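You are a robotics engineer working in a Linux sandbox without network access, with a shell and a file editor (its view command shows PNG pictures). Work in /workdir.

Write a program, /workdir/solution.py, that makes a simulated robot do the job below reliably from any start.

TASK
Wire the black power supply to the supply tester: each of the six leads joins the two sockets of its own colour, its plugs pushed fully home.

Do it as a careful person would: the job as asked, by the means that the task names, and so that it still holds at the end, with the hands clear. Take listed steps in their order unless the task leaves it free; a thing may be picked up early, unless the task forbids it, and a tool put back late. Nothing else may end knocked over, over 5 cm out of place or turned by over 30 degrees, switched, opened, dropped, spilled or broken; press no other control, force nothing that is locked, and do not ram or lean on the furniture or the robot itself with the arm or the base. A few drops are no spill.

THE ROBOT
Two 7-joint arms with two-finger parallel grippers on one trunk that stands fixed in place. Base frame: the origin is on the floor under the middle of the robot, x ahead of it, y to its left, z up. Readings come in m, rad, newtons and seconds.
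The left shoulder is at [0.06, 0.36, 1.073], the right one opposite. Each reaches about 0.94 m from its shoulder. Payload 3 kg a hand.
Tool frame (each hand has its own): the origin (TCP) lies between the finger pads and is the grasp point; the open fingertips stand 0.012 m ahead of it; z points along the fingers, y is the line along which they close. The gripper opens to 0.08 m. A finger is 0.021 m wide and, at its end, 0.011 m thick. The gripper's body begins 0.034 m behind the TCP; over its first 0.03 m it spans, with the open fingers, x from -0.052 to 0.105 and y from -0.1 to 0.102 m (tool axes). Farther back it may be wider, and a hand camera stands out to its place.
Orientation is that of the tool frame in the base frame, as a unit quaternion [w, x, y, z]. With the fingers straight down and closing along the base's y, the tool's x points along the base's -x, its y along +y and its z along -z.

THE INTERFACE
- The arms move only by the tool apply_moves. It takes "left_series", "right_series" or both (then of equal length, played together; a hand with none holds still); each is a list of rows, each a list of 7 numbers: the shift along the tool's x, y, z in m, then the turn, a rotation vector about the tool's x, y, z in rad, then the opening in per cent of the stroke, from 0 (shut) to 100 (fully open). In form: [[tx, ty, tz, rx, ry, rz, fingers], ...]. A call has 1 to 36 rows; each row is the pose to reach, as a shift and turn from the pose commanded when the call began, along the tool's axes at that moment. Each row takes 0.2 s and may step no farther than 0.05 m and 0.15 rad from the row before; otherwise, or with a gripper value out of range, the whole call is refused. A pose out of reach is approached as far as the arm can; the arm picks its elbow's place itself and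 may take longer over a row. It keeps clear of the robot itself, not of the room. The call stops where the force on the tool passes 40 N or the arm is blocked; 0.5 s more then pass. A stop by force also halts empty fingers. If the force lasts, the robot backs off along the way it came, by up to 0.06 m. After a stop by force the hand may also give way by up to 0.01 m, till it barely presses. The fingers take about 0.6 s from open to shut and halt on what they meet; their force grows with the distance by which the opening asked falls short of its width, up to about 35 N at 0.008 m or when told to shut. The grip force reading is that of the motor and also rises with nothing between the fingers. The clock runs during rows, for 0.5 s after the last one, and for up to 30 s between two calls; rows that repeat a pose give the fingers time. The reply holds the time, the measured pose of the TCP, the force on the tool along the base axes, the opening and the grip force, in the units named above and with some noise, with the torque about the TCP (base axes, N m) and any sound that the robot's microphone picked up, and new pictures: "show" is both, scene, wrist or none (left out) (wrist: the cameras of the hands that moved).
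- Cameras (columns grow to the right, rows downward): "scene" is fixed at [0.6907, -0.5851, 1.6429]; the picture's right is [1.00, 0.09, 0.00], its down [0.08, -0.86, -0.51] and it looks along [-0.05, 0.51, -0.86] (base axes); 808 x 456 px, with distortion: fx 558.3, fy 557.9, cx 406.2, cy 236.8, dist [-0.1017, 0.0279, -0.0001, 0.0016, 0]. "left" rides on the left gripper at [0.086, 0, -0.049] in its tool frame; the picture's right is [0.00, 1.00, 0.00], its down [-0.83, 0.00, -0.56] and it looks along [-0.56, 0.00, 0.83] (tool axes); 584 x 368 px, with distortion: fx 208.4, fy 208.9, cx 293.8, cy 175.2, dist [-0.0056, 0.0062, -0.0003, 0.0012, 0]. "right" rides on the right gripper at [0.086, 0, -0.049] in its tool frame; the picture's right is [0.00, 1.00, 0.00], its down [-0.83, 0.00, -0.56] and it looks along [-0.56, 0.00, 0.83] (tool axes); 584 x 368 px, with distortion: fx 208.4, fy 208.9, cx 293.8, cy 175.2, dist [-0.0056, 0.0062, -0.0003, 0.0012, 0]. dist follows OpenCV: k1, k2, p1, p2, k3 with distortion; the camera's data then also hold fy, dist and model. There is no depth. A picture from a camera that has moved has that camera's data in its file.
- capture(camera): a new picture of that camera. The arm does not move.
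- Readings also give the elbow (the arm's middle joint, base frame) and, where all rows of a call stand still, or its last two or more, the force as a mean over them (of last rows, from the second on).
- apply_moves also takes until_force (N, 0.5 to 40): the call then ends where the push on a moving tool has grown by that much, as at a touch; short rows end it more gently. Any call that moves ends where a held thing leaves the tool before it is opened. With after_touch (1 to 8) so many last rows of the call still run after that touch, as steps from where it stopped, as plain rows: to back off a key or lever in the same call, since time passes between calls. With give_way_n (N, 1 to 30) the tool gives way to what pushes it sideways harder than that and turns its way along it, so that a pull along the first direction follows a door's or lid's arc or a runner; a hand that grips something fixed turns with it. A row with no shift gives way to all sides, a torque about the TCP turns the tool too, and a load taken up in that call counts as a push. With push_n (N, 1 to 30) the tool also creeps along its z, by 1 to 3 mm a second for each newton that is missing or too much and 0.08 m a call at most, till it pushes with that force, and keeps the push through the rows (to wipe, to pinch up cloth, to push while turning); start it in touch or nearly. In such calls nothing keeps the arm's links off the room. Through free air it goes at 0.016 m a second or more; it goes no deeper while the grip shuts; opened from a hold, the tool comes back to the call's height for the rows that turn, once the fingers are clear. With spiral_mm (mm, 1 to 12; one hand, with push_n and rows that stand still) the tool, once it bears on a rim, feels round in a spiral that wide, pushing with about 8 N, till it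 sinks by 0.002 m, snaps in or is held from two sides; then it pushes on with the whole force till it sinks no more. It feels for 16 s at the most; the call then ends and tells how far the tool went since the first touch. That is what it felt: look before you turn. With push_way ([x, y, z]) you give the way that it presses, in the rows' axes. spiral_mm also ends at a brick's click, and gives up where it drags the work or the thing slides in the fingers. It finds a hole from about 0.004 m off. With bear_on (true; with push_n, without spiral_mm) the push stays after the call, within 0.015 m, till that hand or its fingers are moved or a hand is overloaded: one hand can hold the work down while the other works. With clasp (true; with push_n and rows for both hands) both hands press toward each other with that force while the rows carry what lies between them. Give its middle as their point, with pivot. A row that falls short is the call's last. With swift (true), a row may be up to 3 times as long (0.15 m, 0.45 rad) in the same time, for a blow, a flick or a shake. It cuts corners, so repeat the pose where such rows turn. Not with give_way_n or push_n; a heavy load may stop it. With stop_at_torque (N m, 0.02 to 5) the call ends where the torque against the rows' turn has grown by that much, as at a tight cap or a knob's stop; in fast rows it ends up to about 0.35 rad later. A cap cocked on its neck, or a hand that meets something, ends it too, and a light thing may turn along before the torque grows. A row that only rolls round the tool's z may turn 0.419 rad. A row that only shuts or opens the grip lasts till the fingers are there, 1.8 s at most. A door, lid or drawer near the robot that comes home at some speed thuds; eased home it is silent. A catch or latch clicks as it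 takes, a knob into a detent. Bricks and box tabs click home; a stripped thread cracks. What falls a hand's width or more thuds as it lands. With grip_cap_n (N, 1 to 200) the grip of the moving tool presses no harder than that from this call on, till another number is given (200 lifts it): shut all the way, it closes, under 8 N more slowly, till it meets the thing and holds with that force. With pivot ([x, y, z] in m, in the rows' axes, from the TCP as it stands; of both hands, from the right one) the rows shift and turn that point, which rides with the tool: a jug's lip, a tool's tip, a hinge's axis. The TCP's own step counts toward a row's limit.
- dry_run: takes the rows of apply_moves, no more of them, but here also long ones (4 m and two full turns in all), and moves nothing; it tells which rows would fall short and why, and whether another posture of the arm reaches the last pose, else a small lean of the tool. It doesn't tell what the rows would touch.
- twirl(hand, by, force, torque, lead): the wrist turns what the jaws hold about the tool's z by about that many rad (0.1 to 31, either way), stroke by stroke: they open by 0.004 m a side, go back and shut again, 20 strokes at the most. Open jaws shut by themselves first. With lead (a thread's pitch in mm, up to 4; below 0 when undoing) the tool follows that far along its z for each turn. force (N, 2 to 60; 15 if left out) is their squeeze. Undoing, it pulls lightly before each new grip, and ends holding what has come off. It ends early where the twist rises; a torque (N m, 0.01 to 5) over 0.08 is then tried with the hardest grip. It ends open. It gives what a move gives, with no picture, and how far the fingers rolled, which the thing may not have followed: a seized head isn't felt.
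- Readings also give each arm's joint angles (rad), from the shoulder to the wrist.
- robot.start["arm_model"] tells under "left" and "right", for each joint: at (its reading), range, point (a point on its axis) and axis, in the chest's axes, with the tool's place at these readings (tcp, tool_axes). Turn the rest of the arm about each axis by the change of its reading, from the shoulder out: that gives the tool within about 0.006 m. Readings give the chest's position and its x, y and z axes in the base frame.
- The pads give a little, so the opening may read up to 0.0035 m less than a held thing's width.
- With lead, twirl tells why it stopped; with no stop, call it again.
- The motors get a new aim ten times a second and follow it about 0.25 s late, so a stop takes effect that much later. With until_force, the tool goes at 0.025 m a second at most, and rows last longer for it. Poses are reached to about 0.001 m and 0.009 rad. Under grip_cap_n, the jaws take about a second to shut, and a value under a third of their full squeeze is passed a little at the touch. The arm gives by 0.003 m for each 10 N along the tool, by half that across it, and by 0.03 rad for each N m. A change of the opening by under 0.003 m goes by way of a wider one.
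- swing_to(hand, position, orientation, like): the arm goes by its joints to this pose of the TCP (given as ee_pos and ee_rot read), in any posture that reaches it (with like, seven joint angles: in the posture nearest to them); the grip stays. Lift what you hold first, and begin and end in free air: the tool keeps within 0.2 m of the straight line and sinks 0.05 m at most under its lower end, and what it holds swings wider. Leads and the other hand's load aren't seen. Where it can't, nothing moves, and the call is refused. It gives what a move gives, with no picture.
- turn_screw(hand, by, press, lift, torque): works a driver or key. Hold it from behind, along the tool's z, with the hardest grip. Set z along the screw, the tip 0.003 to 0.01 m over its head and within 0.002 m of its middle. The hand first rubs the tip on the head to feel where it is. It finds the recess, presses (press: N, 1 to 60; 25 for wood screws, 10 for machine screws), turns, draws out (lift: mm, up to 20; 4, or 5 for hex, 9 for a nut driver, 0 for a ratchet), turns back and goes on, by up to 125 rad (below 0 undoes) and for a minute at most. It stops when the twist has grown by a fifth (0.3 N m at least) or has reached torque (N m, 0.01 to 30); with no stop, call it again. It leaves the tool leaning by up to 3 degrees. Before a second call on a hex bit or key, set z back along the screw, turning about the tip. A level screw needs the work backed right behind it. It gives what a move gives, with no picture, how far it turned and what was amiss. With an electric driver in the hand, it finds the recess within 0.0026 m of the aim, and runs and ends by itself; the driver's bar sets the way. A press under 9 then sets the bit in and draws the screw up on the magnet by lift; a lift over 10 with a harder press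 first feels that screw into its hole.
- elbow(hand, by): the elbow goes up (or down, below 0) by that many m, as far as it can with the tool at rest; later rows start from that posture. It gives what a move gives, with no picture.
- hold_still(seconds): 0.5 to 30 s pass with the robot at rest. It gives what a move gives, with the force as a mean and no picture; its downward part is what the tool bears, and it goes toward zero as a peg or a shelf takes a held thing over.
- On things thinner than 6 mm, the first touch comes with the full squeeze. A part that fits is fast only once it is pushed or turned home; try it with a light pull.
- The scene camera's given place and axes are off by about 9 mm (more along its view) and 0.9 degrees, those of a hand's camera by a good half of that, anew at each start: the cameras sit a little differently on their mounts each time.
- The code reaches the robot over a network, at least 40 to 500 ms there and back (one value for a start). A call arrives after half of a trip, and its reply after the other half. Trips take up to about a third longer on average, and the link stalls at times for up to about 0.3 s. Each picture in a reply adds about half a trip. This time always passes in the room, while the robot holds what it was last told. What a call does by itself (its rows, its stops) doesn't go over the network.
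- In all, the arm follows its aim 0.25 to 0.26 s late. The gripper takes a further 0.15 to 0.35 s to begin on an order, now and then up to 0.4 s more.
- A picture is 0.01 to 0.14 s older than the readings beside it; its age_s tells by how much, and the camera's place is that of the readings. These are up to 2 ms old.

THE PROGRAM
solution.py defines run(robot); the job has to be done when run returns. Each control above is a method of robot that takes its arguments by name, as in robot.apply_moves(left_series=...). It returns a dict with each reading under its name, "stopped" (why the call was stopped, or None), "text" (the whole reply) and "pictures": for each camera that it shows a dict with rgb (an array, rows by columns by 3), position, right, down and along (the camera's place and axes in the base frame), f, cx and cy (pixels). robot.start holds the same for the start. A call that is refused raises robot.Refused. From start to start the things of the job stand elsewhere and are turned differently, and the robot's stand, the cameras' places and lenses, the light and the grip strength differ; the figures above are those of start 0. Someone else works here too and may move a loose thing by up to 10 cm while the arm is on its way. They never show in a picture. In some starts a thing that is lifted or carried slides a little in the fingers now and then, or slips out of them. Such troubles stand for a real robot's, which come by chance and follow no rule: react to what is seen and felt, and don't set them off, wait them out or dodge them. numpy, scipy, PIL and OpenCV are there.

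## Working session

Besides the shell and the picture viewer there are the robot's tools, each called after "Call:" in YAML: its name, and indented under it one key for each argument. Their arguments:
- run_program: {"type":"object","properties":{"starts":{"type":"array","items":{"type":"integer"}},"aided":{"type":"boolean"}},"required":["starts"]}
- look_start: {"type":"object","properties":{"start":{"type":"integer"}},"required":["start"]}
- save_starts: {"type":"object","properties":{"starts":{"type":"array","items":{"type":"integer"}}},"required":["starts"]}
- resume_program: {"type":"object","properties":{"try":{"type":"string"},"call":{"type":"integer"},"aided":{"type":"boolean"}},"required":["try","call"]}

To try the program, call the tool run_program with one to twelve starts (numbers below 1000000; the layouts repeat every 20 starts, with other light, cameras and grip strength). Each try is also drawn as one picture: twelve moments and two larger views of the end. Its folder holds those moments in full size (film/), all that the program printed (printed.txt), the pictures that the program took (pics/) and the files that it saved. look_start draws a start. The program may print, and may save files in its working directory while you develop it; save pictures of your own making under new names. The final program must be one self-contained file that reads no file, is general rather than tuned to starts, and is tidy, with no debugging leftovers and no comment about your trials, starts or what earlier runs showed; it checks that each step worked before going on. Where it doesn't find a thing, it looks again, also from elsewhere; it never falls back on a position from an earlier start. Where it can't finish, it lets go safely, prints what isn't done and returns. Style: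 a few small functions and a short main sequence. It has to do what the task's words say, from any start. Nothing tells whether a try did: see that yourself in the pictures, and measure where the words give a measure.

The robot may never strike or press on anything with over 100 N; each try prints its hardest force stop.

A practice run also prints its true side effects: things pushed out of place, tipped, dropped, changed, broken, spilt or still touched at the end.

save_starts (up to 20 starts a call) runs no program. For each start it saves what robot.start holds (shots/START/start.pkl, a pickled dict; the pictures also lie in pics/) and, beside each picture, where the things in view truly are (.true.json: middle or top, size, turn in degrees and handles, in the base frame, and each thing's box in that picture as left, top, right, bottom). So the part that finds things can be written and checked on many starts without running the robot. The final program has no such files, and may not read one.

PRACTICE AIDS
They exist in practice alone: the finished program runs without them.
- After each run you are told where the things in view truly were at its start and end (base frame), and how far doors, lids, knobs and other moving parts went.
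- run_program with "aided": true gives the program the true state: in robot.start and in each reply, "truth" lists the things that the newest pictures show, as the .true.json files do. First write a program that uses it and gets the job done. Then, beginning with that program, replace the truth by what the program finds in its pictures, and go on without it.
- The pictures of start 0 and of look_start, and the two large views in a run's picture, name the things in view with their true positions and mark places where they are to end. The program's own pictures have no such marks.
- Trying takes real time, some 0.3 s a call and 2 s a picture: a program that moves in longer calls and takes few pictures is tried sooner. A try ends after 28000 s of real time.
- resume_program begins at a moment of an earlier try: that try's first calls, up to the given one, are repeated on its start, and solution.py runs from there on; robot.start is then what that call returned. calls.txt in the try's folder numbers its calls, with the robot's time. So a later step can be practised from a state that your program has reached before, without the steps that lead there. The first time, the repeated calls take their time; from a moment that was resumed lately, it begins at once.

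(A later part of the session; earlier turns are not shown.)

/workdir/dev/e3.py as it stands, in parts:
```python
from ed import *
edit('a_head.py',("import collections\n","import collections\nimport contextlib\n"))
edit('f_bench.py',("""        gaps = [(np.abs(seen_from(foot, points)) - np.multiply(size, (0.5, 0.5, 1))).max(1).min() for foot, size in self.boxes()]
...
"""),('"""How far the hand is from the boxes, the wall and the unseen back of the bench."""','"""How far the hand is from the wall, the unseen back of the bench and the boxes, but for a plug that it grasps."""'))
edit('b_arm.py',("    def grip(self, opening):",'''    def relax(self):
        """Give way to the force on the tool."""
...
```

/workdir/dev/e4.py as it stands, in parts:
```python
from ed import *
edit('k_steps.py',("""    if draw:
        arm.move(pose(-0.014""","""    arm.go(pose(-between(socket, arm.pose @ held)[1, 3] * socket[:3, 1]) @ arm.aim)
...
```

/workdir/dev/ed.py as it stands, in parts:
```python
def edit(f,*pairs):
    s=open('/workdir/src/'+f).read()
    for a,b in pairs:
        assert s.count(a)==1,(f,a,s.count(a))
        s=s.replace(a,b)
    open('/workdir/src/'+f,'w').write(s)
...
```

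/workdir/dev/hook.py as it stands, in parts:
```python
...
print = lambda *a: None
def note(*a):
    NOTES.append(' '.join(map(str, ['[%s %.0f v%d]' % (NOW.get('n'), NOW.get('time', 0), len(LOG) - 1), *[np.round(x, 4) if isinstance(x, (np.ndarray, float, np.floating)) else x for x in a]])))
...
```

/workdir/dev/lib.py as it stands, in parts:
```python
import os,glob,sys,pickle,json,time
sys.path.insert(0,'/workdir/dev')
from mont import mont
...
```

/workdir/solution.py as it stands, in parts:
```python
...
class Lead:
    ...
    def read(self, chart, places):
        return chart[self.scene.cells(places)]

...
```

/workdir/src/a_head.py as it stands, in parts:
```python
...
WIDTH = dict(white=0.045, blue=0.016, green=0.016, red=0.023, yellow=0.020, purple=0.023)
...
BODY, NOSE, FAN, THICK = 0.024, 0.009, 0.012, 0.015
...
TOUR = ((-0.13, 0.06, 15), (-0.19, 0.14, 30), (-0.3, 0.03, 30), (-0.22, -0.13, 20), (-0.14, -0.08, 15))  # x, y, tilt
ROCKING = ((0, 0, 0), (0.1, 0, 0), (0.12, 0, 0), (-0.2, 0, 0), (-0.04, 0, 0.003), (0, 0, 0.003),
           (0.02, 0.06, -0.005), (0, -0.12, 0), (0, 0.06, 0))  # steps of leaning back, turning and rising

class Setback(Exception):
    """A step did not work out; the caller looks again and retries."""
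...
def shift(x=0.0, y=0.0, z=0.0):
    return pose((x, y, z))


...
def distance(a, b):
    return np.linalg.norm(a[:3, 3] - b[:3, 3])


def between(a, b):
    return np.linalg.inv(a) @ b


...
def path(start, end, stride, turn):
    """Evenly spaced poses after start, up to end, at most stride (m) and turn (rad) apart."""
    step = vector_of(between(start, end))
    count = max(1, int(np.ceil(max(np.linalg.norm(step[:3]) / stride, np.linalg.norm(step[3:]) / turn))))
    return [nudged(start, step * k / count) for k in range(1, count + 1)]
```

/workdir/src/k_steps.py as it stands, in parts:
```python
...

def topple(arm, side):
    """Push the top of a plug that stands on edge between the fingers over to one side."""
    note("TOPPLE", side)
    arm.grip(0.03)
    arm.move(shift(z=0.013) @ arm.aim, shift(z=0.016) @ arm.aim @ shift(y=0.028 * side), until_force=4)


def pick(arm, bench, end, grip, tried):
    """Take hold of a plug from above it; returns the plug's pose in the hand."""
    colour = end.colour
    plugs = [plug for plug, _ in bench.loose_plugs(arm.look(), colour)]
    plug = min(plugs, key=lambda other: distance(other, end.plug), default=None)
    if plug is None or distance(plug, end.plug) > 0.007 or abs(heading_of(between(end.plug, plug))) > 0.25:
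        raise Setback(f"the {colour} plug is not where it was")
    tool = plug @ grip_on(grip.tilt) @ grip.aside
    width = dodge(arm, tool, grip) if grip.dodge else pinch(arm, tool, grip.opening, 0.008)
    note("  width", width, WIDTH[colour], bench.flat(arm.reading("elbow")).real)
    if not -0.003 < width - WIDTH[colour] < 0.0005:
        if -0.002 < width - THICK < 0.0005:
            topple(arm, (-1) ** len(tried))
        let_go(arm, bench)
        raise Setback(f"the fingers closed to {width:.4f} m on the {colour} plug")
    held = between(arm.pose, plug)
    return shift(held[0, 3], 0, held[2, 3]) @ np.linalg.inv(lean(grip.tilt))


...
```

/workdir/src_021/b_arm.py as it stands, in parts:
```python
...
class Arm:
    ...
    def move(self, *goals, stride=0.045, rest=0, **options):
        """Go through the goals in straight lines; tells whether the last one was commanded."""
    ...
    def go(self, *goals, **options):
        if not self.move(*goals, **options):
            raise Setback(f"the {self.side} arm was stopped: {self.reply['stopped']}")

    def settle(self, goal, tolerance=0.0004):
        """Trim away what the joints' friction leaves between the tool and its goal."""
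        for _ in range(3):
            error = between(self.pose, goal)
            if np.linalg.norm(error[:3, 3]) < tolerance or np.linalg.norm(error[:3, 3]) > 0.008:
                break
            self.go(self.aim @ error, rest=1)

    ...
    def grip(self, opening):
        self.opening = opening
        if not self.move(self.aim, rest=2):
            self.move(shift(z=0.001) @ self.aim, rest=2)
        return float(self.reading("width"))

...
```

View /workdir/v/a.png

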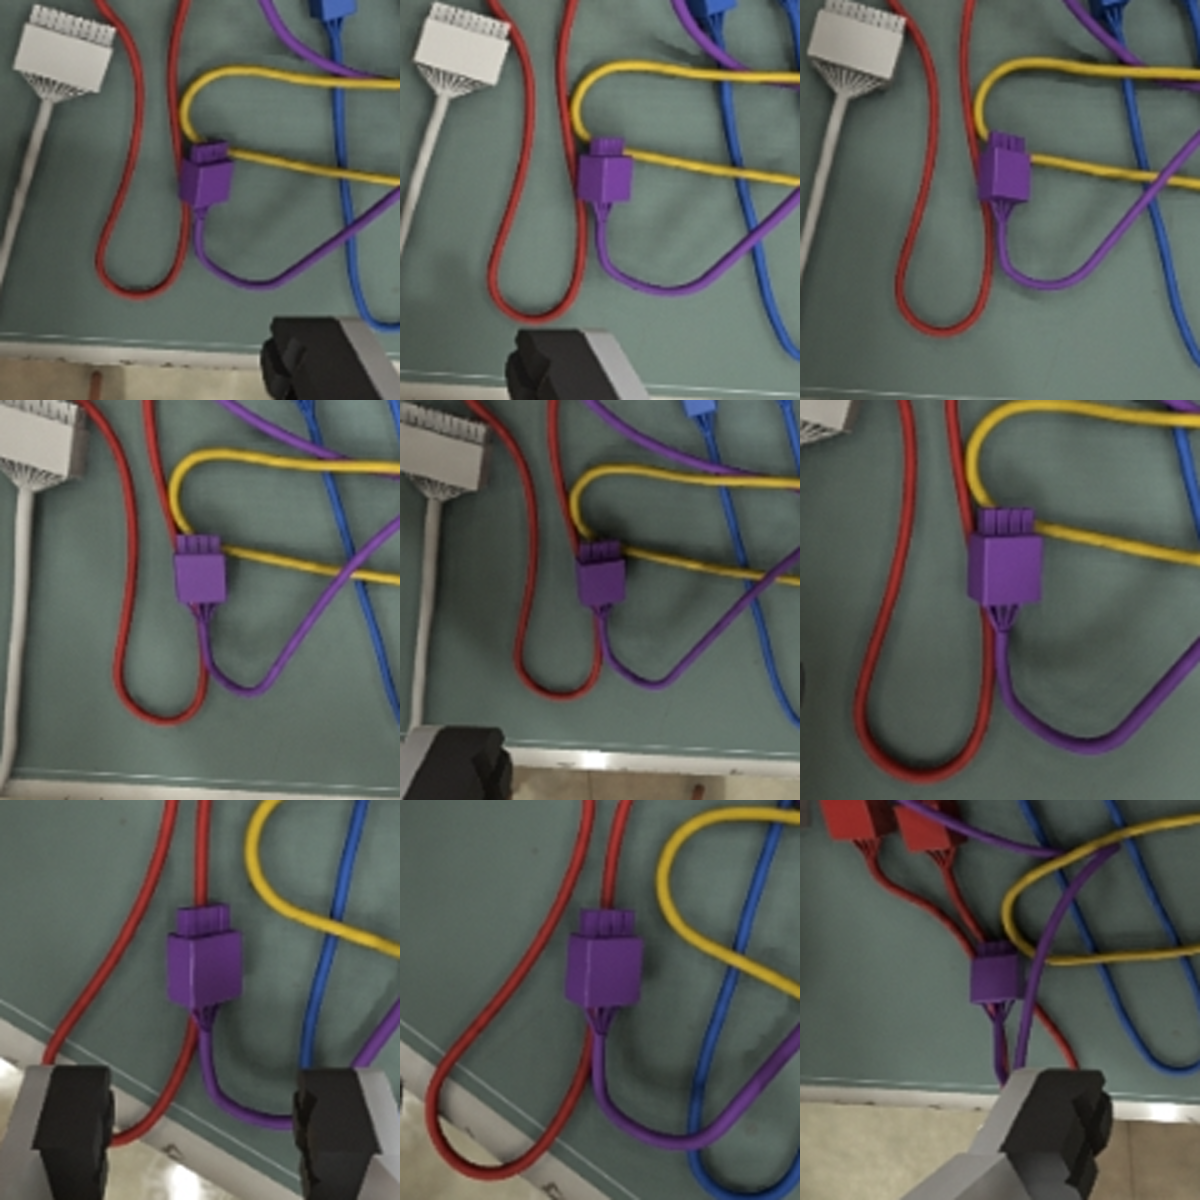

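```bash
cd /workdir; cat > /tmp/e.py <<'E'
import sys; sys.path.insert(0,'/workdir/dev')
from ed import *
edit('a_head.py',('''ROCKING = ((0, 0, 0), (0.1, 0, 0), (0.12, 0, 0), (-0.2, 0, 0), (-0.04, 0, 0.003), (0, 0, 0.003),
           (0.02, 0.06, -0.005), (0, -0.12, 0), (0, 0.06, 0))''','''ROCKING = ((0, 0, 0), (0.1, 0, 0), (0.12, 0, 0), (0.1, 0, 0), (0, 0.06, 0), (0, -0.12, 0),
           (-0.3, 0.06, 0), (-0.04, 0, 0.003), (0, 0, 0.003), (0.25, 0, -0.005))'''))
edit('b_arm.py',('''            error = between(self.pose, goal)
            if np.linalg.norm(error[:3, 3]) < tolerance or np.linalg.norm(error[:3, 3]) > 0.008:
                break
            self.go(self.aim @ error, rest=1)''','''            if distance(self.pose, goal) > 0.008:
                raise Setback(f"the {self.side} arm fell short of its goal")
            if distance(self.pose, goal) > 0.0004:
                self.go(self.aim @ between(self.pose, goal), rest=1)'''),('def settle(self, goal, tolerance=0.0004):','def settle(self, goal):'))
edit('k_steps.py',('''def topple(arm, side):
    """Push the top of a plug that stands on edge between the fingers over to one side."""
    note("TOPPLE", side)
    arm.grip(0.03)
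    arm.move(shift(z=0.013) @ arm.aim, shift(z=0.016) @ arm.aim @ shift(y=0.028 * side), until_force=4)
''','''def unsettle(arm, colour, width, side):
    """Help a badly grasped plug to lie flat: topple one that stands on edge, set aside one that rides on a cable."""
    note("TOPPLE", side, width)
    if width > WIDTH[colour]:
        arm.move(*(shift(z=z) @ arm.aim @ shift(y=y * side) for y, z in ((0, 0.012), (0.022, 0.012), (0.022, 0.002))), until_force=2.5)
    elif -0.002 < width - THICK < 0.0005:
        arm.grip(0.03)
        arm.move(shift(z=0.013) @ arm.aim, shift(z=0.016) @ arm.aim @ shift(y=0.028 * side), until_force=4)
'''),('''        if -0.002 < width - THICK < 0.0005:
            topple(arm, (-1) ** len(tried))
''','''        unsettle(arm, colour, width, (-1) ** len(tried))
'''))
E
python /tmp/e.py; grep -n "settle(" src/*.py; grep -h "pinch \|\] ready" runs/021_*/notes.txt | python -c "
import sys,re,numpy as np
a=[];b=[]
for l in sys.stdin:
    v=[float(x) for x in re.findall(r'\[([^\]]*)\]',l)[1].split()]
    (a if 'pinch' in l else b).append(v[:3])
a=np.array(a);b=np.array(b);print(len(a),np.abs(a[:,:2]).max(0),len(b),b.min(0),b.max(0))"; cat src/h_lead.py
```

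```text
src/b_arm.py:111:    def settle(self, goal):
src/k_steps.py:31:    arm.settle(over)
src/k_steps.py:100:def unsettle(arm, colour, width, side):
src/k_steps.py:121:        unsettle(arm, colour, width, (-1) ** len(tried))
src/k_steps.py:165:    arm.settle(ready)
288 [0.0042 0.0074] 144 [-0.0141 -0.0013 -0.0019] [-0.0115  0.0015  0.0014]
# ---------------------------------------------------------------- how a lead moves

class Rod:
    """A lead as a springy chain of links that rubs on the bench; of a lead with one end home, that end is the last.

    A shape is the first node's x and y followed by the links' headings; all methods take rows of shapes.
    """

    LINKS, STEPS = 31, 24
    LINK, NODES = LEAD / LINKS, np.arange(LINKS + 1)
    BENDS = np.diff(np.eye(LINKS + 2)[2:], axis=0)
    MOVED = np.r_[0, 0, NODES[1:]]  # the first node that each entry of a shape moves
    IN_PLUG, FROM_MIDDLE = np.minimum(NODES, LINKS - NODES) < 3, np.abs(NODES[1:-1] - LINKS / 2)
    STIFFNESS = np.where(IN_PLUG[1:-1], 30, np.where(FROM_MIDDLE < 3, 0.7, 1.0))
    KINK = np.exp(-(FROM_MIDDLE / 2.5) ** 4) * np.pi / np.exp(-(FROM_MIDDLE / 2.5) ** 4).sum()  # it was folded in two
    GUESSES = np.array([(1.0, 0.55), (0.5, 0.3), (2.0, 0.7)])  # friction and the share of its bends that it keeps

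    def __init__(self, trails, cloud, tethered, weight):
        """Fit the chain to the trails from both ends and to a cloud of places."""
        targets, trust = np.zeros(self.LINKS + 1, complex), np.zeros(self.LINKS + 1)
        for count, sure in ((self.LINKS, 50), (16, 1000), (4, 1e5)):
            for order, trail in zip((self.NODES, self.NODES[::-1]), trails):
                real = np.flatnonzero(np.diff(trail)[::2][:count])
                targets[order[real]], trust[order[real]] = trail[2 * real], sure
        known = np.flatnonzero(trust)
        line = np.interp(self.NODES, known, targets[known])
        moves = np.flatnonzero(np.diff(line))
        shape = np.r_[line[0].real, line[0].imag, np.interp(self.NODES[:-1], moves, np.unwrap(np.angle(np.diff(line)[moves])))][None]
        self.sense = np.sign(shape[0, -1] - shape[0, 2])
        kink = self.KINK * self.sense
        for k in range(24):
            places = self.nodes(shape)
            claims = np.exp(-(np.abs(cloud[:, None] - places) / 0.012) ** 2)
            claims *= 300 * (k > 5) / (claims.sum(1, keepdims=True) + 1e-4)
            pulls = trust + claims.sum(0) + 1e-3
            shape = self.flex(shape, (trust * targets + cloud @ claims) / pulls - places, pulls[None], kink)
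        self.shape, self.rests = shape[0], kink + self.GUESSES[:, 1:] * (self.BENDS @ shape[0] - kink)
        self.from_seat = np.where(tethered, self.NODES[::-1], 99)
        self.friction = weight * np.where(self.IN_PLUG, 4, 1) * ramp(self.from_seat, 19, 0) ** 4

    def nodes(self, shapes):
        steps = np.concatenate([shapes[..., :1] + 1j * shapes[..., 1:2], self.LINK * np.exp(1j * shapes[..., 2:])], -1)
        return np.cumsum(steps, -1)

    def flex(self, shapes, stretches, pulls, rest):
        """One Newton step toward the balance of the chain's bends and of springs that pull at its nodes."""
        levers = np.concatenate([np.tile([1, 1j], (len(shapes), 1)), 1j * self.LINK * np.exp(1j * shapes[:, 2:])], 1)
        springs, forces = (np.cumsum(part[:, ::-1], 1)[:, ::-1] for part in (pulls, pulls * stretches))
        curvature = (levers[:, :, None] * levers.conj()[:, None]).real * springs[:, np.maximum.outer(self.MOVED, self.MOVED)]
        slope = (levers.conj() * forces[:, self.MOVED]).real - (shapes @ self.BENDS.T - rest) * self.STIFFNESS @ self.BENDS
        steps = np.linalg.solve(curvature + self.BENDS.T * self.STIFFNESS @ self.BENDS, slope[..., None])[..., 0]
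        return shapes + steps / np.maximum(1, np.abs(steps[:, 2:]).max(1, keepdims=True) / 0.4)

    def drag(self, shapes, holds, ways, turns, lifts, let_go):
        """Shapes step by step while a hold, lifted, goes along a way of places and turns through the angles.

        The rows take the guesses at the lead's make in turn.
        """
        start = places = self.nodes(shapes)
        apart, guess = np.abs(self.NODES - holds[:, None]), np.arange(len(shapes)) % len(self.GUESSES)
        lying = self.friction * self.GUESSES[guess, :1]
        friction = lying * ramp(apart, 6 * (lifts[:, None] / 0.02) ** 0.6, 0) ** 4
        pins, speeds, history = apart <= 1, 0.003, []
        for way, turn in zip(*(np.c_[part, part[:, [-1] * 3]].T for part in (ways[:, 1:], turns[:, 1:]))):
            if len(history) == self.STEPS:
                pins, friction = pins & (not let_go), lying * (1 if let_go else ramp(apart, 19, 0) ** 4)
            targets = np.where(pins, way[:, None] + (start - ways[:, :1]) * np.exp(1j * turn[:, None]), places)
            pulls = np.where(pins | (self.from_seat < 3), 1e6, friction / (speeds + 0.0025) + 0.01)
            shapes = self.flex(shapes, np.where(self.from_seat < 3, start, targets) - places, pulls, self.rests[guess])
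            before, places = places, self.nodes(shapes)
            speeds = np.abs(places - before)
            history.append(shapes)
        return np.array(history)


def averaged(foresee, *columns):
    """The mean outcomes of each row of arguments over all guesses at a lead's make, and the shapes for each guess."""
    count = len(Rod.GUESSES)
    *outcomes, shapes = foresee(*(np.repeat(column, count, 0) for column in columns))
    return *(outcome.reshape(-1, count, *outcome.shape[1:]).mean(1) for outcome in outcomes), shapes


End = collections.namedtuple("End", "colour first plug trail covered")  # plug is None unless it is seen lying flat


class Lead:
    """One lead among the others: its loose ends, a model of it, and what each of its shapes would cost to handle."""

    UNDERSIDE = np.concatenate([grid(np.linspace(*box[0], rows), np.linspace(*box[1], columns), box[2][1:])
                                for box, rows, columns in zip(HAND, (4, 2, 1), (11, 3, 3))])
    APART = Rod.NODES[:, None] > Rod.NODES + 6  # pairs of nodes that only meet where the lead crosses itself

    def __init__(self, scene, colour):
        self.scene, self.bench, self.colour = scene, scene.bench, colour
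        loose, seated = scene.loose_ends(colour), [scene.trace(colour, socket) for socket in self.bench.seated(colour)]
        trails = [self.bench.flat(trail) for trail in [trail for _, trail in loose] + seated]
        self.rod = Rod(trails, np.unique(scene.places[scene.own(colour)].round(4)), bool(seated), 0.03 if colour == "white" else 0.14)
        line = scene.drape(colour, np.interp(np.arange(0, Rod.LINKS + 0.1, 0.5), Rod.NODES, self.rod.nodes(self.rod.shape)))
        trails = [line[:50]] if seated else [line[:34], line[:-35:-1]]
        covers = [scene.covers(colour, trail) for trail in trails]
        self.ends = [End(colour, first, plug, trail, np.any(list(cover.values()), 0))
                     for first, (plug, _), trail, cover in zip((True, False), loose, trails, covers)]
        self.chart([other for cover in covers for other in cover if cover[other].any()], seated)

    def chart(self, covering, seated):
        """Maps of the other leads, of the loose ones, of those over this one, and of all that a hand must not press."""
        scene, others = self.scene, ~self.scene.own(self.colour)
        over = np.isin(scene.colours, [COLOURS.index(colour) for colour in covering])
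        loose = others & np.isin(scene.colours, [k for k, colour in enumerate(COLOURS) if self.bench.missing(colour)])
        self.gap, self.loose_gap, self.cover_gap = (scene.gaps(scene.relief(chosen) >= 0) for chosen in (others, loose, over))
        self.fence = cv2.dilate(scene.relief(others & ~over), np.ones((11, 11)))
        for trail in seated:
            others = others | (cKDTree(trail[:14]).query(scene.points, distance_upper_bound=0.008)[0] < 1)
        self.walls = np.full(scene.SHAPE, -1, np.float32)
        for foot, size in sorted(self.bench.boxes(), key=lambda box: box[1][2]):
            corners = self.bench.flat(carry(foot, grid((-0.5, 0.5), (-0.5, 0.5), (0,)) * size))
            paint(self.walls, [np.transpose(scene.cells(corners)[::-1])], size[2])
        roof = np.maximum(self.walls, scene.relief(others, scene.give))
        self.roofs = [cv2.dilate(roof, cv2.getStructuringElement(cv2.MORPH_ELLIPSE, (size, size))) for size in (9, 17, 27)]

    def read(self, chart, places):
        return chart[self.scene.cells(places)]

    def node(self, end, k):
        """Where along the rod the k-th point of an end's trail is."""
        return k / 2 if end.first else Rod.LINKS - k / 2

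    def along(self, end, shapes):
        """The rod's nodes counted from an end."""
        return self.rod.nodes(shapes)[..., ::1 if end.first else -1]

    def curl(self, end, device):
        """The cost of the curl that is left if the lead's left leg goes to the right: low down, it traps other leads."""
        crossed = len(self.ends) == 2 and (device == "supply") != (end.first == (self.rod.sense > 0))
        return crossed * (0.13 if self.colour in LOWER else 0.03)

    def cramped(self, places, turns, points):
        """From 0 to 1, how near the points of a hand, turned and set at places, come to what cannot give way."""
        spots = places[:, None] + turns[:, None] * (points[..., :2] @ (1, 1j))
        return np.mean([(self.read(roof, spots) > points[..., 2]).any(1) for roof in self.roofs], 0)

    def hardship(self, end, shapes):
        """What it would cost to pick up an end's plug from each of the shapes."""
        nodes, half = self.along(end, shapes), WIDTH[self.colour] / 2
        way = (nodes[:, 0] - nodes[:, 1]) / Rod.LINK
        front = nodes[:, 0] - NOSE * way
        fingers = np.concatenate([grid((-0.006, 0.006), (-side, side), (z,)) for side, z in ((half + 0.012, 0.012), (half + 0.024, -0.024))])
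        cost = 0.3 * self.cramped(front, way, carry(shift(z=THICK / 2 + 0.002) @ grip_on(30), np.r_[self.UNDERSIDE, fingers]))
        sides = (front - 0.0165 * way)[:, None] + np.array([1j, -1j]) * (half + 0.009) * way[:, None]
        cost += 0.06 * ramp(self.read(self.gap, sides).min(1), 0.006, 0.028)
        cost += 0.15 * ramp(self.read(self.gap, nodes[:, :5]).min(1), 0.002, 0.022)
        own = np.abs(sides[:, :, None] - nodes[:, None, 6:]).min(1)
        cost += 0.04 * ramp(own.min(1), 0.006, 0.02) + 0.14 * ramp(own[:, -3:].min(1) - half, 0.006, 0.026)
        cost += 0.15 * ramp(np.abs(nodes[:, :, None] - nodes[:, None])[:, self.APART].min(1), 0.008, 0.02)
        cost += 0.3 * ramp(self.scene.inland(nodes[:, :3]).min(1) - half, -0.01, 0.04) ** 2 + 0.3 * ramp(front.real, 0.0, -0.06)
        cost += 0.25 * ramp(np.abs(self.rod.sense * (shapes[:, -1] - shapes[:, 2]) - 2.4), 2.8, 1.6)  # twisted plugs roll over
        turn = np.angle(way)
        return cost + 0.015 * turn ** 2 + 0.2 * ramp(np.abs(turn - 0.1), 2.3, 1.6)

    def wear(self, history, carried=None):
        """The cost of what a lead goes through: plugs near the edge or rubbing on cables, cable off the bench or against a case."""
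        nodes = self.rod.nodes(history[3::4])
        inland = self.scene.inland(nodes).min(2)
        cost = 0.1 * ramp(inland[-1], -0.06, 0.005) + 0.25 * ramp(inland.min(0), -0.1, -0.02)
        cost += 0.02 * (self.read(self.walls, nodes[-1, :, 4:-4]) > 0).sum(1)
        for plug in (self.along(end, history)[..., 1] for end in self.ends if end is not carried):
            inland = self.scene.inland(plug)
            cost += 0.6 * ramp(inland.min(0), np.minimum(inland[0], 0.01) - 0.025, np.minimum(inland[0], 0.06)) ** 2
            rubbing = 0.15 * (self.read(self.gap, plug[1:]) < 0.012) + 0.5 * (self.read(self.loose_gap, plug[1:]) < 0.012)
            cost += (np.abs(np.diff(plug, axis=0)) * (0.04 + rubbing)).sum(0)
        return cost
```

```bash
cd /workdir; dev/mk; python - <<'E'
import ast,builtins
src=open('solution.py').read(); t=ast.parse(src)
names={n.id for n in ast.walk(t) if isinstance(n,ast.Name) and isinstance(n.ctx,ast.Load)}
defs={n.id for n in ast.walk(t) if isinstance(n,ast.Name) and not isinstance(n.ctx,ast.Load)}|{n.name for n in ast.walk(t) if isinstance(n,(ast.FunctionDef,ast.ClassDef,ast.ExceptHandler))}|{n.arg for n in ast.walk(t) if isinstance(n,ast.arg)}|{(n.asname or n.name) for n in ast.walk(t) if isinstance(n,ast.alias)}
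print(names-defs-set(dir(builtins)))
E
cp -r src src_023
```

```text
set()
```

Call:
run_program:
  starts: [60,64,65,66,70,72,73,74,75,76,77,79]
  aided: true

```text
start 60: the program ran to its end; ended at 2160 s after 970 calls; force stops 0; side effects: none; picture: runs/023_start60/film.png
truly, at the start (base frame, m): white lead middle [0.411, 0.011, 0.744]; white plug middle [0.492, 0.112, 0.747], turned -54.0 degrees; white plug middle [0.533, 0.056, 0.747], turned -54.0 degrees; red lead middle [0.492, -0.114, 0.745]; red plug middle [0.549, -0.003, 0.747], turned -36.0 degrees; red plug middle [0.57, -0.021, 0.748], turned -29.0 degrees; blue lead middle [0.533, -0.125, 0.745]; blue plug middle [0.636, -0.053, 0.747], turned -64.0 degrees; blue plug middle [0.648, -0.089, 0.747], turned -61.0 degrees; purple lead middle [0.671, -0.201, 0.743]; purple plug middle [0.725, -0.088, 0.747], turned -36.0 degrees; purple plug middle [0.763, -0.116, 0.747], turned -36.0 degrees; yellow lead middle [0.739, -0.285, 0.743]; yellow plug middle [0.789, -0.171, 0.747], turned -34.0 degrees; yellow plug middle [0.826, -0.195, 0.747], turned -34.0 degrees; green lead middle [0.817, -0.351, 0.743]
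truly, at the end (base frame, m): white lead middle [0.552, -0.023, 0.754]; white plug middle [0.569, 0.127, 0.766], turned -41.0 degrees; white plug middle [0.697, 0.0, 0.775], turned -45.0 degrees; red lead middle [0.628, -0.071, 0.779]; red plug middle [0.601, 0.097, 0.806], turned -44.0 degrees; red plug middle [0.797, -0.1, 0.776], turned -45.0 degrees; blue lead middle [0.581, -0.043, 0.759]; blue plug middle [0.609, 0.088, 0.767], turned -44.0 degrees; blue plug middle [0.736, -0.04, 0.776], turned -49.0 degrees; purple lead middle [0.683, -0.107, 0.773]; purple plug middle [0.635, 0.063, 0.806], turned -45.0 degrees; purple plug middle [0.856, -0.159, 0.776], turned -46.0 degrees; yellow lead middle [0.611, -0.026, 0.785]; yellow plug middle [0.767, -0.07, 0.776], turned -46.0 degrees; yellow plug middle [0.567, 0.131, 0.806], turned -44.0 degrees; green lead middle [0.663, -0.106, 0.758]

start 64: the program ran to its end; ended at 3003 s after 1312 calls; force stops 0; side effects: psu purple a is still touched; picture: runs/023_start64/film.png
truly, at the start (base frame, m): white lead middle [0.352, -0.055, 0.744]; white plug middle [0.432, 0.048, 0.747], turned -53.0 degrees; white plug middle [0.473, -0.008, 0.747], turned -53.0 degrees; red lead middle [0.416, -0.181, 0.743]; red plug middle [0.504, -0.091, 0.747], turned -55.0 degrees; red plug middle [0.531, -0.13, 0.747], turned -55.0 degrees; blue lead middle [0.537, -0.21, 0.743]; blue plug middle [0.61, -0.111, 0.747], turned -46.0 degrees; blue plug middle [0.638, -0.139, 0.747], turned -46.0 degrees; purple lead middle [0.606, -0.307, 0.743]; purple plug middle [0.651, -0.19, 0.747], turned -32.0 degrees; purple plug middle [0.692, -0.215, 0.747], turned -32.0 degrees; yellow lead middle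 [0.803, -0.344, 0.75]; yellow plug middle [0.855, -0.234, 0.748], turned -32.0 degrees; yellow plug middle [0.892, -0.258, 0.747], turned -32.0 degrees; green lead middle [0.755, -0.416, 0.743]
truly, at the end (base frame, m): white lead middle [0.468, -0.083, 0.756]; white plug middle [0.493, 0.063, 0.766], turned -44.0 degrees; white plug middle [0.612, -0.058, 0.775], turned -46.0 degrees; red lead middle [0.421, -0.185, 0.743]; red plug middle [0.504, -0.091, 0.747], turned -57.0 degrees; red plug middle [0.554, -0.164, 0.747], turned -73.0 degrees; blue lead middle [0.508, -0.117, 0.76]; blue plug middle [0.533, 0.023, 0.766], turned -44.0 degrees; blue plug middle [0.651, -0.099, 0.776], turned -49.0 degrees; purple lead middle [0.632, -0.326, 0.75]; purple plug middle [0.477, -0.253, 0.748], turned 52.0 degrees; purple plug middle [0.768, -0.221, 0.775], turned -46.0 degrees; yellow lead middle [0.533, -0.08, 0.793]; yellow plug middle [0.68, -0.129, 0.776], turned -47.0 degrees; yellow plug middle [0.491, 0.064, 0.808], turned -40.0 degrees; green lead middle [0.59, -0.182, 0.762]

start 65: the program ran to its end; ended at 2103 s after 853 calls; force stops 2, the hardest at 40 N; side effects: none; picture: runs/023_start65/film.png
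truly, at the start (base frame, m): white lead middle [0.365, -0.036, 0.744]; white plug middle [0.451, 0.062, 0.747], turned -57.0 degrees; white plug middle [0.489, 0.004, 0.747], turned -57.0 degrees; red lead middle [0.408, -0.164, 0.743]; red plug middle [0.5, -0.079, 0.747], turned -58.0 degrees; red plug middle [0.525, -0.119, 0.747], turned -58.0 degrees; blue lead middle [0.527, -0.223, 0.743]; blue plug middle [0.59, -0.117, 0.747], turned -40.0 degrees; blue plug middle [0.621, -0.142, 0.747], turned -40.0 degrees; purple lead middle [0.591, -0.288, 0.745]; purple plug middle [0.648, -0.173, 0.747], turned -36.0 degrees; purple plug middle [0.681, -0.207, 0.747], turned -36.0 degrees; yellow lead middle [0.61, -0.353, 0.745]; yellow plug middle [0.7, -0.273, 0.748], turned -59.0 degrees; yellow plug middle [0.726, -0.301, 0.747], turned -57.0 degrees; green lead middle [0.685, -0.466, 0.743]
truly, at the end (base frame, m): white lead middle [0.476, -0.088, 0.756]; white plug middle [0.495, 0.061, 0.766], turned -44.0 degrees; white plug middle [0.624, -0.068, 0.776], turned -45.0 degrees; red lead middle [0.564, -0.139, 0.776]; red plug middle [0.724, -0.168, 0.776], turned -45.0 degrees; red plug middle [0.527, 0.029, 0.806], turned -42.0 degrees; blue lead middle [0.518, -0.122, 0.757]; blue plug middle [0.535, 0.021, 0.766], turned -44.0 degrees; blue plug middle [0.664, -0.108, 0.776], turned -46.0 degrees; purple lead middle [0.611, -0.171, 0.77]; purple plug middle [0.561, -0.004, 0.806], turned -44.0 degrees; purple plug middle [0.783, -0.227, 0.776], turned -45.0 degrees; yellow lead middle [0.546, -0.098, 0.792]; yellow plug middle [0.694, -0.138, 0.776], turned -46.0 degrees; yellow plug middle [0.493, 0.063, 0.806], turned -44.0 degrees; green lead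 middle [0.597, -0.162, 0.766]

start 66: the program ran to its end; ended at 1874 s after 653 calls; force stops 1, the hardest at 40 N; side effects: psu blue lead is still touched; picture: runs/023_start66/film.png
truly, at the start (base frame, m): white lead middle [0.435, -0.02, 0.744]; white plug middle [0.475, 0.103, 0.747], turned -33.0 degrees; white plug middle [0.532, 0.065, 0.747], turned -33.0 degrees; red lead middle [0.51, -0.085, 0.745]; red plug middle [0.575, 0.025, 0.747], turned -38.0 degrees; red plug middle [0.599, -0.004, 0.747], turned -37.0 degrees; blue lead middle [0.532, -0.144, 0.745]; blue plug middle [0.627, -0.078, 0.748], turned -68.0 degrees; blue plug middle [0.648, -0.09, 0.747], turned -60.0 degrees; purple lead middle [0.638, -0.229, 0.743]; purple plug middle [0.695, -0.117, 0.747], turned -38.0 degrees; purple plug middle [0.732, -0.146, 0.747], turned -38.0 degrees; yellow lead middle [0.707, -0.297, 0.743]; yellow plug middle [0.765, -0.187, 0.747], turned -38.0 degrees; yellow plug middle [0.799, -0.214, 0.747], turned -38.0 degrees; green lead middle [0.796, -0.346, 0.743]
truly, at the end (base frame, m): white lead middle [0.533, -0.005, 0.757]; white plug middle [0.544, 0.153, 0.766], turned -44.0 degrees; white plug middle [0.689, -0.003, 0.776], turned -49.0 degrees; red lead middle [0.462, -0.077, 0.743]; red plug middle [0.524, 0.035, 0.747], turned -49.0 degrees; red plug middle [0.599, -0.054, 0.747], turned -74.0 degrees; blue lead middle [0.573, -0.069, 0.898]; blue plug middle [0.533, -0.057, 0.854], turned -62.0 degrees; blue plug middle [0.519, -0.046, 0.76], turned -19.0 degrees; purple lead middle [0.545, -0.213, 0.743]; purple plug middle [0.56, -0.093, 0.747], turned -15.0 degrees; purple plug middle [0.584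, -0.095, 0.747], turned -13.0 degrees; yellow lead middle [0.589, -0.245, 0.743]; yellow plug middle [0.598, -0.123, 0.747], turned -15.0 degrees; yellow plug middle [0.62, -0.125, 0.747], turned -7.0 degrees; green lead middle [0.642, -0.09, 0.765]

start 70: the program ran to its end; ended at 1545 s after 652 calls; force stops 0; side effects: none; picture: runs/023_start70/film.png
truly, at the start (base frame, m): white lead middle [0.392, -0.113, 0.744]; white plug middle [0.462, -0.004, 0.747], turned -48.0 degrees; white plug middle [0.508, -0.055, 0.747], turned -48.0 degrees; red lead middle [0.556, -0.186, 0.743]; red plug middle [0.569, -0.069, 0.747], turned -24.0 degrees; red plug middle [0.609, -0.068, 0.747], turned -15.0 degrees; blue lead middle [0.568, -0.255, 0.745]; blue plug middle [0.635, -0.149, 0.748], turned -42.0 degrees; blue plug middle [0.671, -0.187, 0.747], turned -45.0 degrees; purple lead middle [0.656, -0.271, 0.743]; purple plug middle [0.725, -0.166, 0.747], turned -44.0 degrees; purple plug middle [0.759, -0.199, 0.747], turned -44.0 degrees; yellow lead middle [0.635, -0.336, 0.745]; yellow plug middle [0.705, -0.233, 0.747], turned -45.0 degrees; yellow plug middle [0.737, -0.264, 0.747], turned -44.0 degrees; green lead middle [0.749, -0.371, 0.743]
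truly, at the end (base frame, m): white lead middle [0.548, -0.093, 0.755]; white plug middle [0.574, 0.052, 0.766], turned -42.0 degrees; white plug middle [0.694, -0.071, 0.775], turned -51.0 degrees; red lead middle [0.621, -0.146, 0.772]; red plug middle [0.605, 0.02, 0.805], turned -43.0 degrees; red plug middle [0.787, -0.175, 0.776], turned -53.0 degrees; blue lead middle [0.592, -0.132, 0.757]; blue plug middle [0.614, 0.011, 0.766], turned -40.0 degrees; blue plug middle [0.733, -0.113, 0.776], turned -49.0 degrees; purple lead middle [0.674, -0.188, 0.772]; purple plug middle [0.64, -0.014, 0.806], turned -41.0 degrees; purple plug middle [0.843, -0.238, 0.776], turned -53.0 degrees; yellow lead middle [0.594, -0.11, 0.774]; yellow plug middle [0.572, 0.055, 0.806], turned -43.0 degrees; yellow plug middle [0.761, -0.144, 0.777], turned -49.0 degrees; green lead middle [0.669, -0.168, 0.761]

start 72: the program ran to its end; ended at 2101 s after 741 calls; force stops 1, the hardest at 40 N; side effects: none; picture: runs/023_start72/film.png
truly, at the start (base frame, m): white lead middle [0.434, 0.041, 0.744]; white plug middle [0.509, 0.147, 0.747], turned -51.0 degrees; white plug middle [0.553, 0.094, 0.747], turned -51.0 degrees; red lead middle [0.527, -0.115, 0.743]; red plug middle [0.578, 0.0, 0.747], turned -35.0 degrees; red plug middle [0.617, -0.028, 0.747], turned -35.0 degrees; blue lead middle [0.593, -0.133, 0.743]; blue plug middle [0.666, -0.033, 0.747], turned -45.0 degrees; blue plug middle [0.694, -0.061, 0.747], turned -45.0 degrees; purple lead middle [0.694, -0.217, 0.743]; purple plug middle [0.723, -0.094, 0.747], turned -24.0 degrees; purple plug middle [0.766, -0.114, 0.747], turned -24.0 degrees; yellow lead middle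 [0.74, -0.276, 0.743]; yellow plug middle [0.79, -0.163, 0.747], turned -34.0 degrees; yellow plug middle [0.827, -0.187, 0.747], turned -34.0 degrees; green lead middle [0.78, -0.402, 0.743]
truly, at the end (base frame, m): white lead middle [0.548, -0.018, 0.755]; white plug middle [0.565, 0.133, 0.766], turned -45.0 degrees; white plug middle [0.694, 0.003, 0.775], turned -45.0 degrees; red lead middle [0.633, -0.061, 0.787]; red plug middle [0.794, -0.096, 0.776], turned -45.0 degrees; red plug middle [0.597, 0.101, 0.806], turned -45.0 degrees; blue lead middle [0.589, -0.053, 0.758]; blue plug middle [0.605, 0.093, 0.766], turned -44.0 degrees; blue plug middle [0.734, -0.036, 0.776], turned -47.0 degrees; purple lead middle [0.68, -0.104, 0.774]; purple plug middle [0.631, 0.067, 0.806], turned -44.0 degrees; purple plug middle [0.853, -0.155, 0.776], turned -46.0 degrees; yellow lead middle [0.606, -0.023, 0.784]; yellow plug middle [0.764, -0.066, 0.776], turned -46.0 degrees; yellow plug middle [0.563, 0.135, 0.806], turned -44.0 degrees; green lead middle [0.656, -0.099, 0.761]

start 73: the program ran to its end; ended at 1576 s after 694 calls; force stops 0; side effects: none; picture: runs/023_start73/film.png
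truly, at the start (base frame, m): white lead middle [0.364, 0.126, 0.744]; white plug middle [0.288, 0.23, 0.747], turned 21.0 degrees; white plug middle [0.352, 0.255, 0.747], turned 21.0 degrees; red lead middle [0.41, 0.223, 0.743]; red plug middle [0.375, 0.346, 0.747], turned -5.0 degrees; red plug middle [0.422, 0.342, 0.747], turned -5.0 degrees; blue lead middle [0.514, 0.212, 0.743]; blue plug middle [0.473, 0.329, 0.747], turned 11.0 degrees; blue plug middle [0.512, 0.336, 0.747], turned 10.0 degrees; purple lead middle [0.587, 0.186, 0.743]; purple plug middle [0.581, 0.312, 0.747], turned -9.0 degrees; purple plug middle [0.628, 0.304, 0.747], turned -9.0 degrees; yellow lead middle [0.694, 0.179, 0.743]; yellow plug middle [0.673, 0.302, 0.747], turned -1.0 degrees; yellow plug middle [0.717, 0.301, 0.747], turned -1.0 degrees; green lead middle [0.833, 0.272, 0.743]
truly, at the end (base frame, m): white lead middle [0.402, 0.272, 0.756]; white plug middle [0.316, 0.393, 0.766], turned 1.0 degrees; white plug middle [0.487, 0.39, 0.775], turned 0.0 degrees; red lead middle [0.501, 0.292, 0.782]; red plug middle [0.361, 0.393, 0.806], turned 0.0 degrees; red plug middle [0.628, 0.392, 0.776], turned 0.0 degrees; blue lead middle [0.46, 0.276, 0.759]; blue plug middle [0.373, 0.393, 0.766], turned 3.0 degrees; blue plug middle [0.543, 0.391, 0.776], turned -1.0 degrees; purple lead middle [0.561, 0.302, 0.778]; purple plug middle [0.409, 0.393, 0.806], turned 0.0 degrees; purple plug middle [0.712, 0.393, 0.776], turned 0.0 degrees; yellow lead middle [0.452, 0.298, 0.787]; yellow plug middle [0.585, 0.391, 0.776], turned -2.0 degrees; yellow plug middle [0.313, 0.393, 0.805], turned 1.0 degrees; green lead middle [0.544, 0.298, 0.764]

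start 74: the program ran to its end; ended at 1471 s after 643 calls; force stops 1, the hardest at 40 N; side effects: none; picture: runs/023_start74/film.png
truly, at the start (base frame, m): white lead middle [0.37, -0.088, 0.744]; white plug middle [0.451, 0.013, 0.747], turned -54.0 degrees; white plug middle [0.492, -0.043, 0.747], turned -54.0 degrees; red lead middle [0.481, -0.253, 0.743]; red plug middle [0.523, -0.135, 0.747], turned -31.0 degrees; red plug middle [0.564, -0.159, 0.747], turned -31.0 degrees; blue lead middle [0.527, -0.204, 0.75]; blue plug middle [0.615, -0.124, 0.748], turned -54.0 degrees; blue plug middle [0.639, -0.156, 0.747], turned -54.0 degrees; purple lead middle [0.579, -0.309, 0.743]; purple plug middle [0.669, -0.222, 0.747], turned -57.0 degrees; purple plug middle [0.695, -0.261, 0.747], turned -57.0 degrees; yellow lead middle [0.697, -0.379, 0.743]; yellow plug middle [0.768, -0.276, 0.747], turned -45.0 degrees; yellow plug middle [0.799, -0.307, 0.747], turned -45.0 degrees; green lead middle [0.813, -0.428, 0.743]
truly, at the end (base frame, m): white lead middle [0.502, -0.115, 0.756]; white plug middle [0.524, 0.032, 0.766], turned -45.0 degrees; white plug middle [0.649, -0.094, 0.775], turned -46.0 degrees; red lead middle [0.587, -0.17, 0.775]; red plug middle [0.556, 0.0, 0.806], turned -44.0 degrees; red plug middle [0.749, -0.193, 0.776], turned -45.0 degrees; blue lead middle [0.544, -0.148, 0.762]; blue plug middle [0.564, -0.008, 0.766], turned -44.0 degrees; blue plug middle [0.689, -0.134, 0.776], turned -46.0 degrees; purple lead middle [0.636, -0.204, 0.773]; purple plug middle [0.59, -0.033, 0.806], turned -44.0 degrees; purple plug middle [0.808, -0.252, 0.776], turned -46.0 degrees; yellow lead middle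 [0.562, -0.137, 0.777]; yellow plug middle [0.719, -0.163, 0.776], turned -45.0 degrees; yellow plug middle [0.522, 0.035, 0.806], turned -45.0 degrees; green lead middle [0.63, -0.182, 0.766]

start 75: the program ran to its end; ended at 2839 s after 1212 calls; force stops 0; side effects: none; picture: runs/023_start75/film.png
truly, at the start (base frame, m): white lead middle [0.489, -0.023, 0.745]; white plug middle [0.497, 0.105, 0.747], turned -21.0 degrees; white plug middle [0.564, 0.084, 0.747], turned -19.0 degrees; red lead middle [0.47, -0.099, 0.744]; red plug middle [0.557, -0.008, 0.748], turned -55.0 degrees; red plug middle [0.589, -0.056, 0.747], turned -59.0 degrees; blue lead middle [0.594, -0.133, 0.743]; blue plug middle [0.666, -0.033, 0.747], turned -45.0 degrees; blue plug middle [0.694, -0.061, 0.747], turned -45.0 degrees; purple lead middle [0.633, -0.234, 0.743]; purple plug middle [0.688, -0.121, 0.747], turned -37.0 degrees; purple plug middle [0.726, -0.15, 0.747], turned -37.0 degrees; yellow lead middle [0.722, -0.249, 0.743]; yellow plug middle [0.814, -0.165, 0.747], turned -58.0 degrees; yellow plug middle [0.837, -0.202, 0.747], turned -58.0 degrees; green lead middle [0.813, -0.356, 0.743]
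truly, at the end (base frame, m): white lead middle [0.55, -0.021, 0.754]; white plug middle [0.565, 0.133, 0.766], turned -43.0 degrees; white plug middle [0.696, -0.002, 0.774], turned -49.0 degrees; red lead middle [0.645, -0.061, 0.786]; red plug middle [0.596, 0.101, 0.806], turned -45.0 degrees; red plug middle [0.795, -0.102, 0.776], turned -52.0 degrees; blue lead middle [0.591, -0.052, 0.756]; blue plug middle [0.605, 0.093, 0.766], turned -44.0 degrees; blue plug middle [0.738, -0.042, 0.776], turned -47.0 degrees; purple lead middle [0.683, -0.105, 0.777]; purple plug middle [0.63, 0.067, 0.807], turned -43.0 degrees; purple plug middle [0.856, -0.162, 0.776], turned -47.0 degrees; yellow lead middle [0.606, -0.034, 0.779]; yellow plug middle [0.768, -0.072, 0.776], turned -47.0 degrees; yellow plug middle [0.563, 0.135, 0.806], turned -43.0 degrees; green lead middle [0.67, -0.085, 0.771]

start 76: the program ran to its end; ended at 2807 s after 1285 calls; force stops 0; side effects: none; picture: runs/023_start76/film.png
truly, at the start (base frame, m): white lead middle [0.396, 0.162, 0.744]; white plug middle [0.391, 0.292, 0.747], turned -13.0 degrees; white plug middle [0.458, 0.276, 0.747], turned -13.0 degrees; red lead middle [0.51, 0.223, 0.743]; red plug middle [0.474, 0.344, 0.747], turned -8.0 degrees; red plug middle [0.521, 0.337, 0.747], turned -8.0 degrees; blue lead middle [0.645, 0.205, 0.743]; blue plug middle [0.586, 0.313, 0.747], turned 20.0 degrees; blue plug middle [0.623, 0.326, 0.747], turned 20.0 degrees; purple lead middle [0.74, 0.223, 0.745]; purple plug middle [0.68, 0.331, 0.747], turned 17.0 degrees; purple plug middle [0.722, 0.347, 0.747], turned 19.0 degrees; yellow lead middle [0.797, 0.222, 0.744]; yellow plug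 middle [0.777, 0.344, 0.747], turned -1.0 degrees; yellow plug middle [0.817, 0.344, 0.747], turned 0.0 degrees; green lead middle [0.869, 0.206, 0.743]
truly, at the end (base frame, m): white lead middle [0.512, 0.268, 0.755]; white plug middle [0.428, 0.385, 0.766], turned 5.0 degrees; white plug middle [0.59, 0.391, 0.775], turned -3.0 degrees; red lead middle [0.666, 0.248, 0.752]; red plug middle [0.508, 0.274, 0.747], turned 55.0 degrees; red plug middle [0.731, 0.385, 0.776], turned -3.0 degrees; blue lead middle [0.601, 0.287, 0.765]; blue plug middle [0.485, 0.388, 0.766], turned 8.0 degrees; blue plug middle [0.647, 0.389, 0.776], turned -1.0 degrees; purple lead middle [0.752, 0.222, 0.759]; purple plug middle [0.815, 0.381, 0.775], turned 178.0 degrees; purple plug middle [0.601, 0.244, 0.763], turned -133.0 degrees; yellow lead middle [0.575, 0.287, 0.784]; yellow plug middle [0.688, 0.387, 0.776], turned -6.0 degrees; yellow plug middle [0.429, 0.383, 0.805], turned 18.0 degrees; green lead middle [0.651, 0.282, 0.759]

start 77: the program ran to its end; ended at 3006 s after 1301 calls; force stops 2, the hardest at 40 N; side effects: psu red b is still touched; picture: runs/023_start77/film.png
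truly, at the start (base frame, m): white lead middle [0.313, -0.088, 0.744]; white plug middle [0.402, 0.006, 0.747], turned -59.0 degrees; white plug middle [0.438, -0.053, 0.747], turned -59.0 degrees; red lead middle [0.416, -0.208, 0.745]; red plug middle [0.49, -0.107, 0.747], turned -47.0 degrees; red plug middle [0.522, -0.142, 0.747], turned -48.0 degrees; blue lead middle [0.489, -0.171, 0.743]; blue plug middle [0.574, -0.08, 0.747], turned -52.0 degrees; blue plug middle [0.597, -0.112, 0.747], turned -52.0 degrees; purple lead middle [0.619, -0.289, 0.743]; purple plug middle [0.651, -0.168, 0.747], turned -26.0 degrees; purple plug middle [0.694, -0.188, 0.747], turned -26.0 degrees; yellow lead middle [0.644, -0.404, 0.745]; yellow plug middle [0.681, -0.283, 0.748], turned -28.0 degrees; yellow plug middle [0.718, -0.306, 0.748], turned -23.0 degrees; green lead middle [0.66, -0.412, 0.745]
truly, at the end (base frame, m): white lead middle [0.475, -0.087, 0.755]; white plug middle [0.492, 0.063, 0.766], turned -42.0 degrees; white plug middle [0.623, -0.067, 0.775], turned -45.0 degrees; red lead middle [0.549, -0.139, 0.773]; red plug middle [0.524, 0.032, 0.806], turned -44.0 degrees; red plug middle [0.714, -0.176, 0.776], turned -45.0 degrees; blue lead middle [0.528, -0.132, 0.756]; blue plug middle [0.533, 0.022, 0.766], turned -39.0 degrees; blue plug middle [0.664, -0.108, 0.776], turned -45.0 degrees; purple lead middle [0.61, -0.173, 0.774]; purple plug middle [0.558, -0.002, 0.806], turned -45.0 degrees; purple plug middle [0.782, -0.226, 0.776], turned -45.0 degrees; yellow lead middle [0.662, -0.255, 0.755]; yellow plug middle [0.693, -0.137, 0.776], turned -45.0 degrees; yellow plug middle [0.534, -0.293, 0.749], turned 110.0 degrees; green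 lead middle [0.588, -0.17, 0.759]

start 79: the program ran to its end; ended at 1648 s after 732 calls; force stops 2, the hardest at 40 N; side effects: none; picture: runs/023_start79/film.png
truly, at the start (base frame, m): white lead middle [0.314, -0.047, 0.744]; white plug middle [0.417, 0.032, 0.747], turned -68.0 degrees; white plug middle [0.443, -0.032, 0.747], turned -68.0 degrees; red lead middle [0.451, -0.164, 0.743]; red plug middle [0.512, -0.055, 0.747], turned -40.0 degrees; red plug middle [0.548, -0.085, 0.747], turned -40.0 degrees; blue lead middle [0.523, -0.204, 0.743]; blue plug middle [0.595, -0.104, 0.747], turned -45.0 degrees; blue plug middle [0.623, -0.132, 0.747], turned -45.0 degrees; purple lead middle [0.555, -0.262, 0.743]; purple plug middle [0.639, -0.169, 0.747], turned -53.0 degrees; purple plug middle [0.667, -0.207, 0.747], turned -53.0 degrees; yellow lead middle [0.698, -0.389, 0.743]; yellow plug middle [0.711, -0.265, 0.747], turned -16.0 degrees; yellow plug middle [0.753, -0.277, 0.747], turned -16.0 degrees; green lead middle [0.854, -0.397, 0.777]
truly, at the end (base frame, m): white lead middle [0.466, -0.081, 0.755]; white plug middle [0.494, 0.062, 0.766], turned -45.0 degrees; white plug middle [0.61, -0.057, 0.776], turned -49.0 degrees; red lead middle [0.541, -0.139, 0.786]; red plug middle [0.526, 0.031, 0.806], turned -45.0 degrees; red plug middle [0.703, -0.163, 0.776], turned -49.0 degrees; blue lead middle [0.508, -0.12, 0.758]; blue plug middle [0.534, 0.022, 0.766], turned -44.0 degrees; blue plug middle [0.648, -0.1, 0.776], turned -49.0 degrees; purple lead middle [0.589, -0.175, 0.772]; purple plug middle [0.56, -0.003, 0.806], turned -45.0 degrees; purple plug middle [0.758, -0.226, 0.776],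 turned -51.0 degrees; yellow lead middle [0.525, -0.091, 0.787]; yellow plug middle [0.675, -0.131, 0.776], turned -50.0 degrees; yellow plug middle [0.492, 0.064, 0.806], turned -44.0 degrees; green lead middle [0.569, -0.165, 0.763]
```

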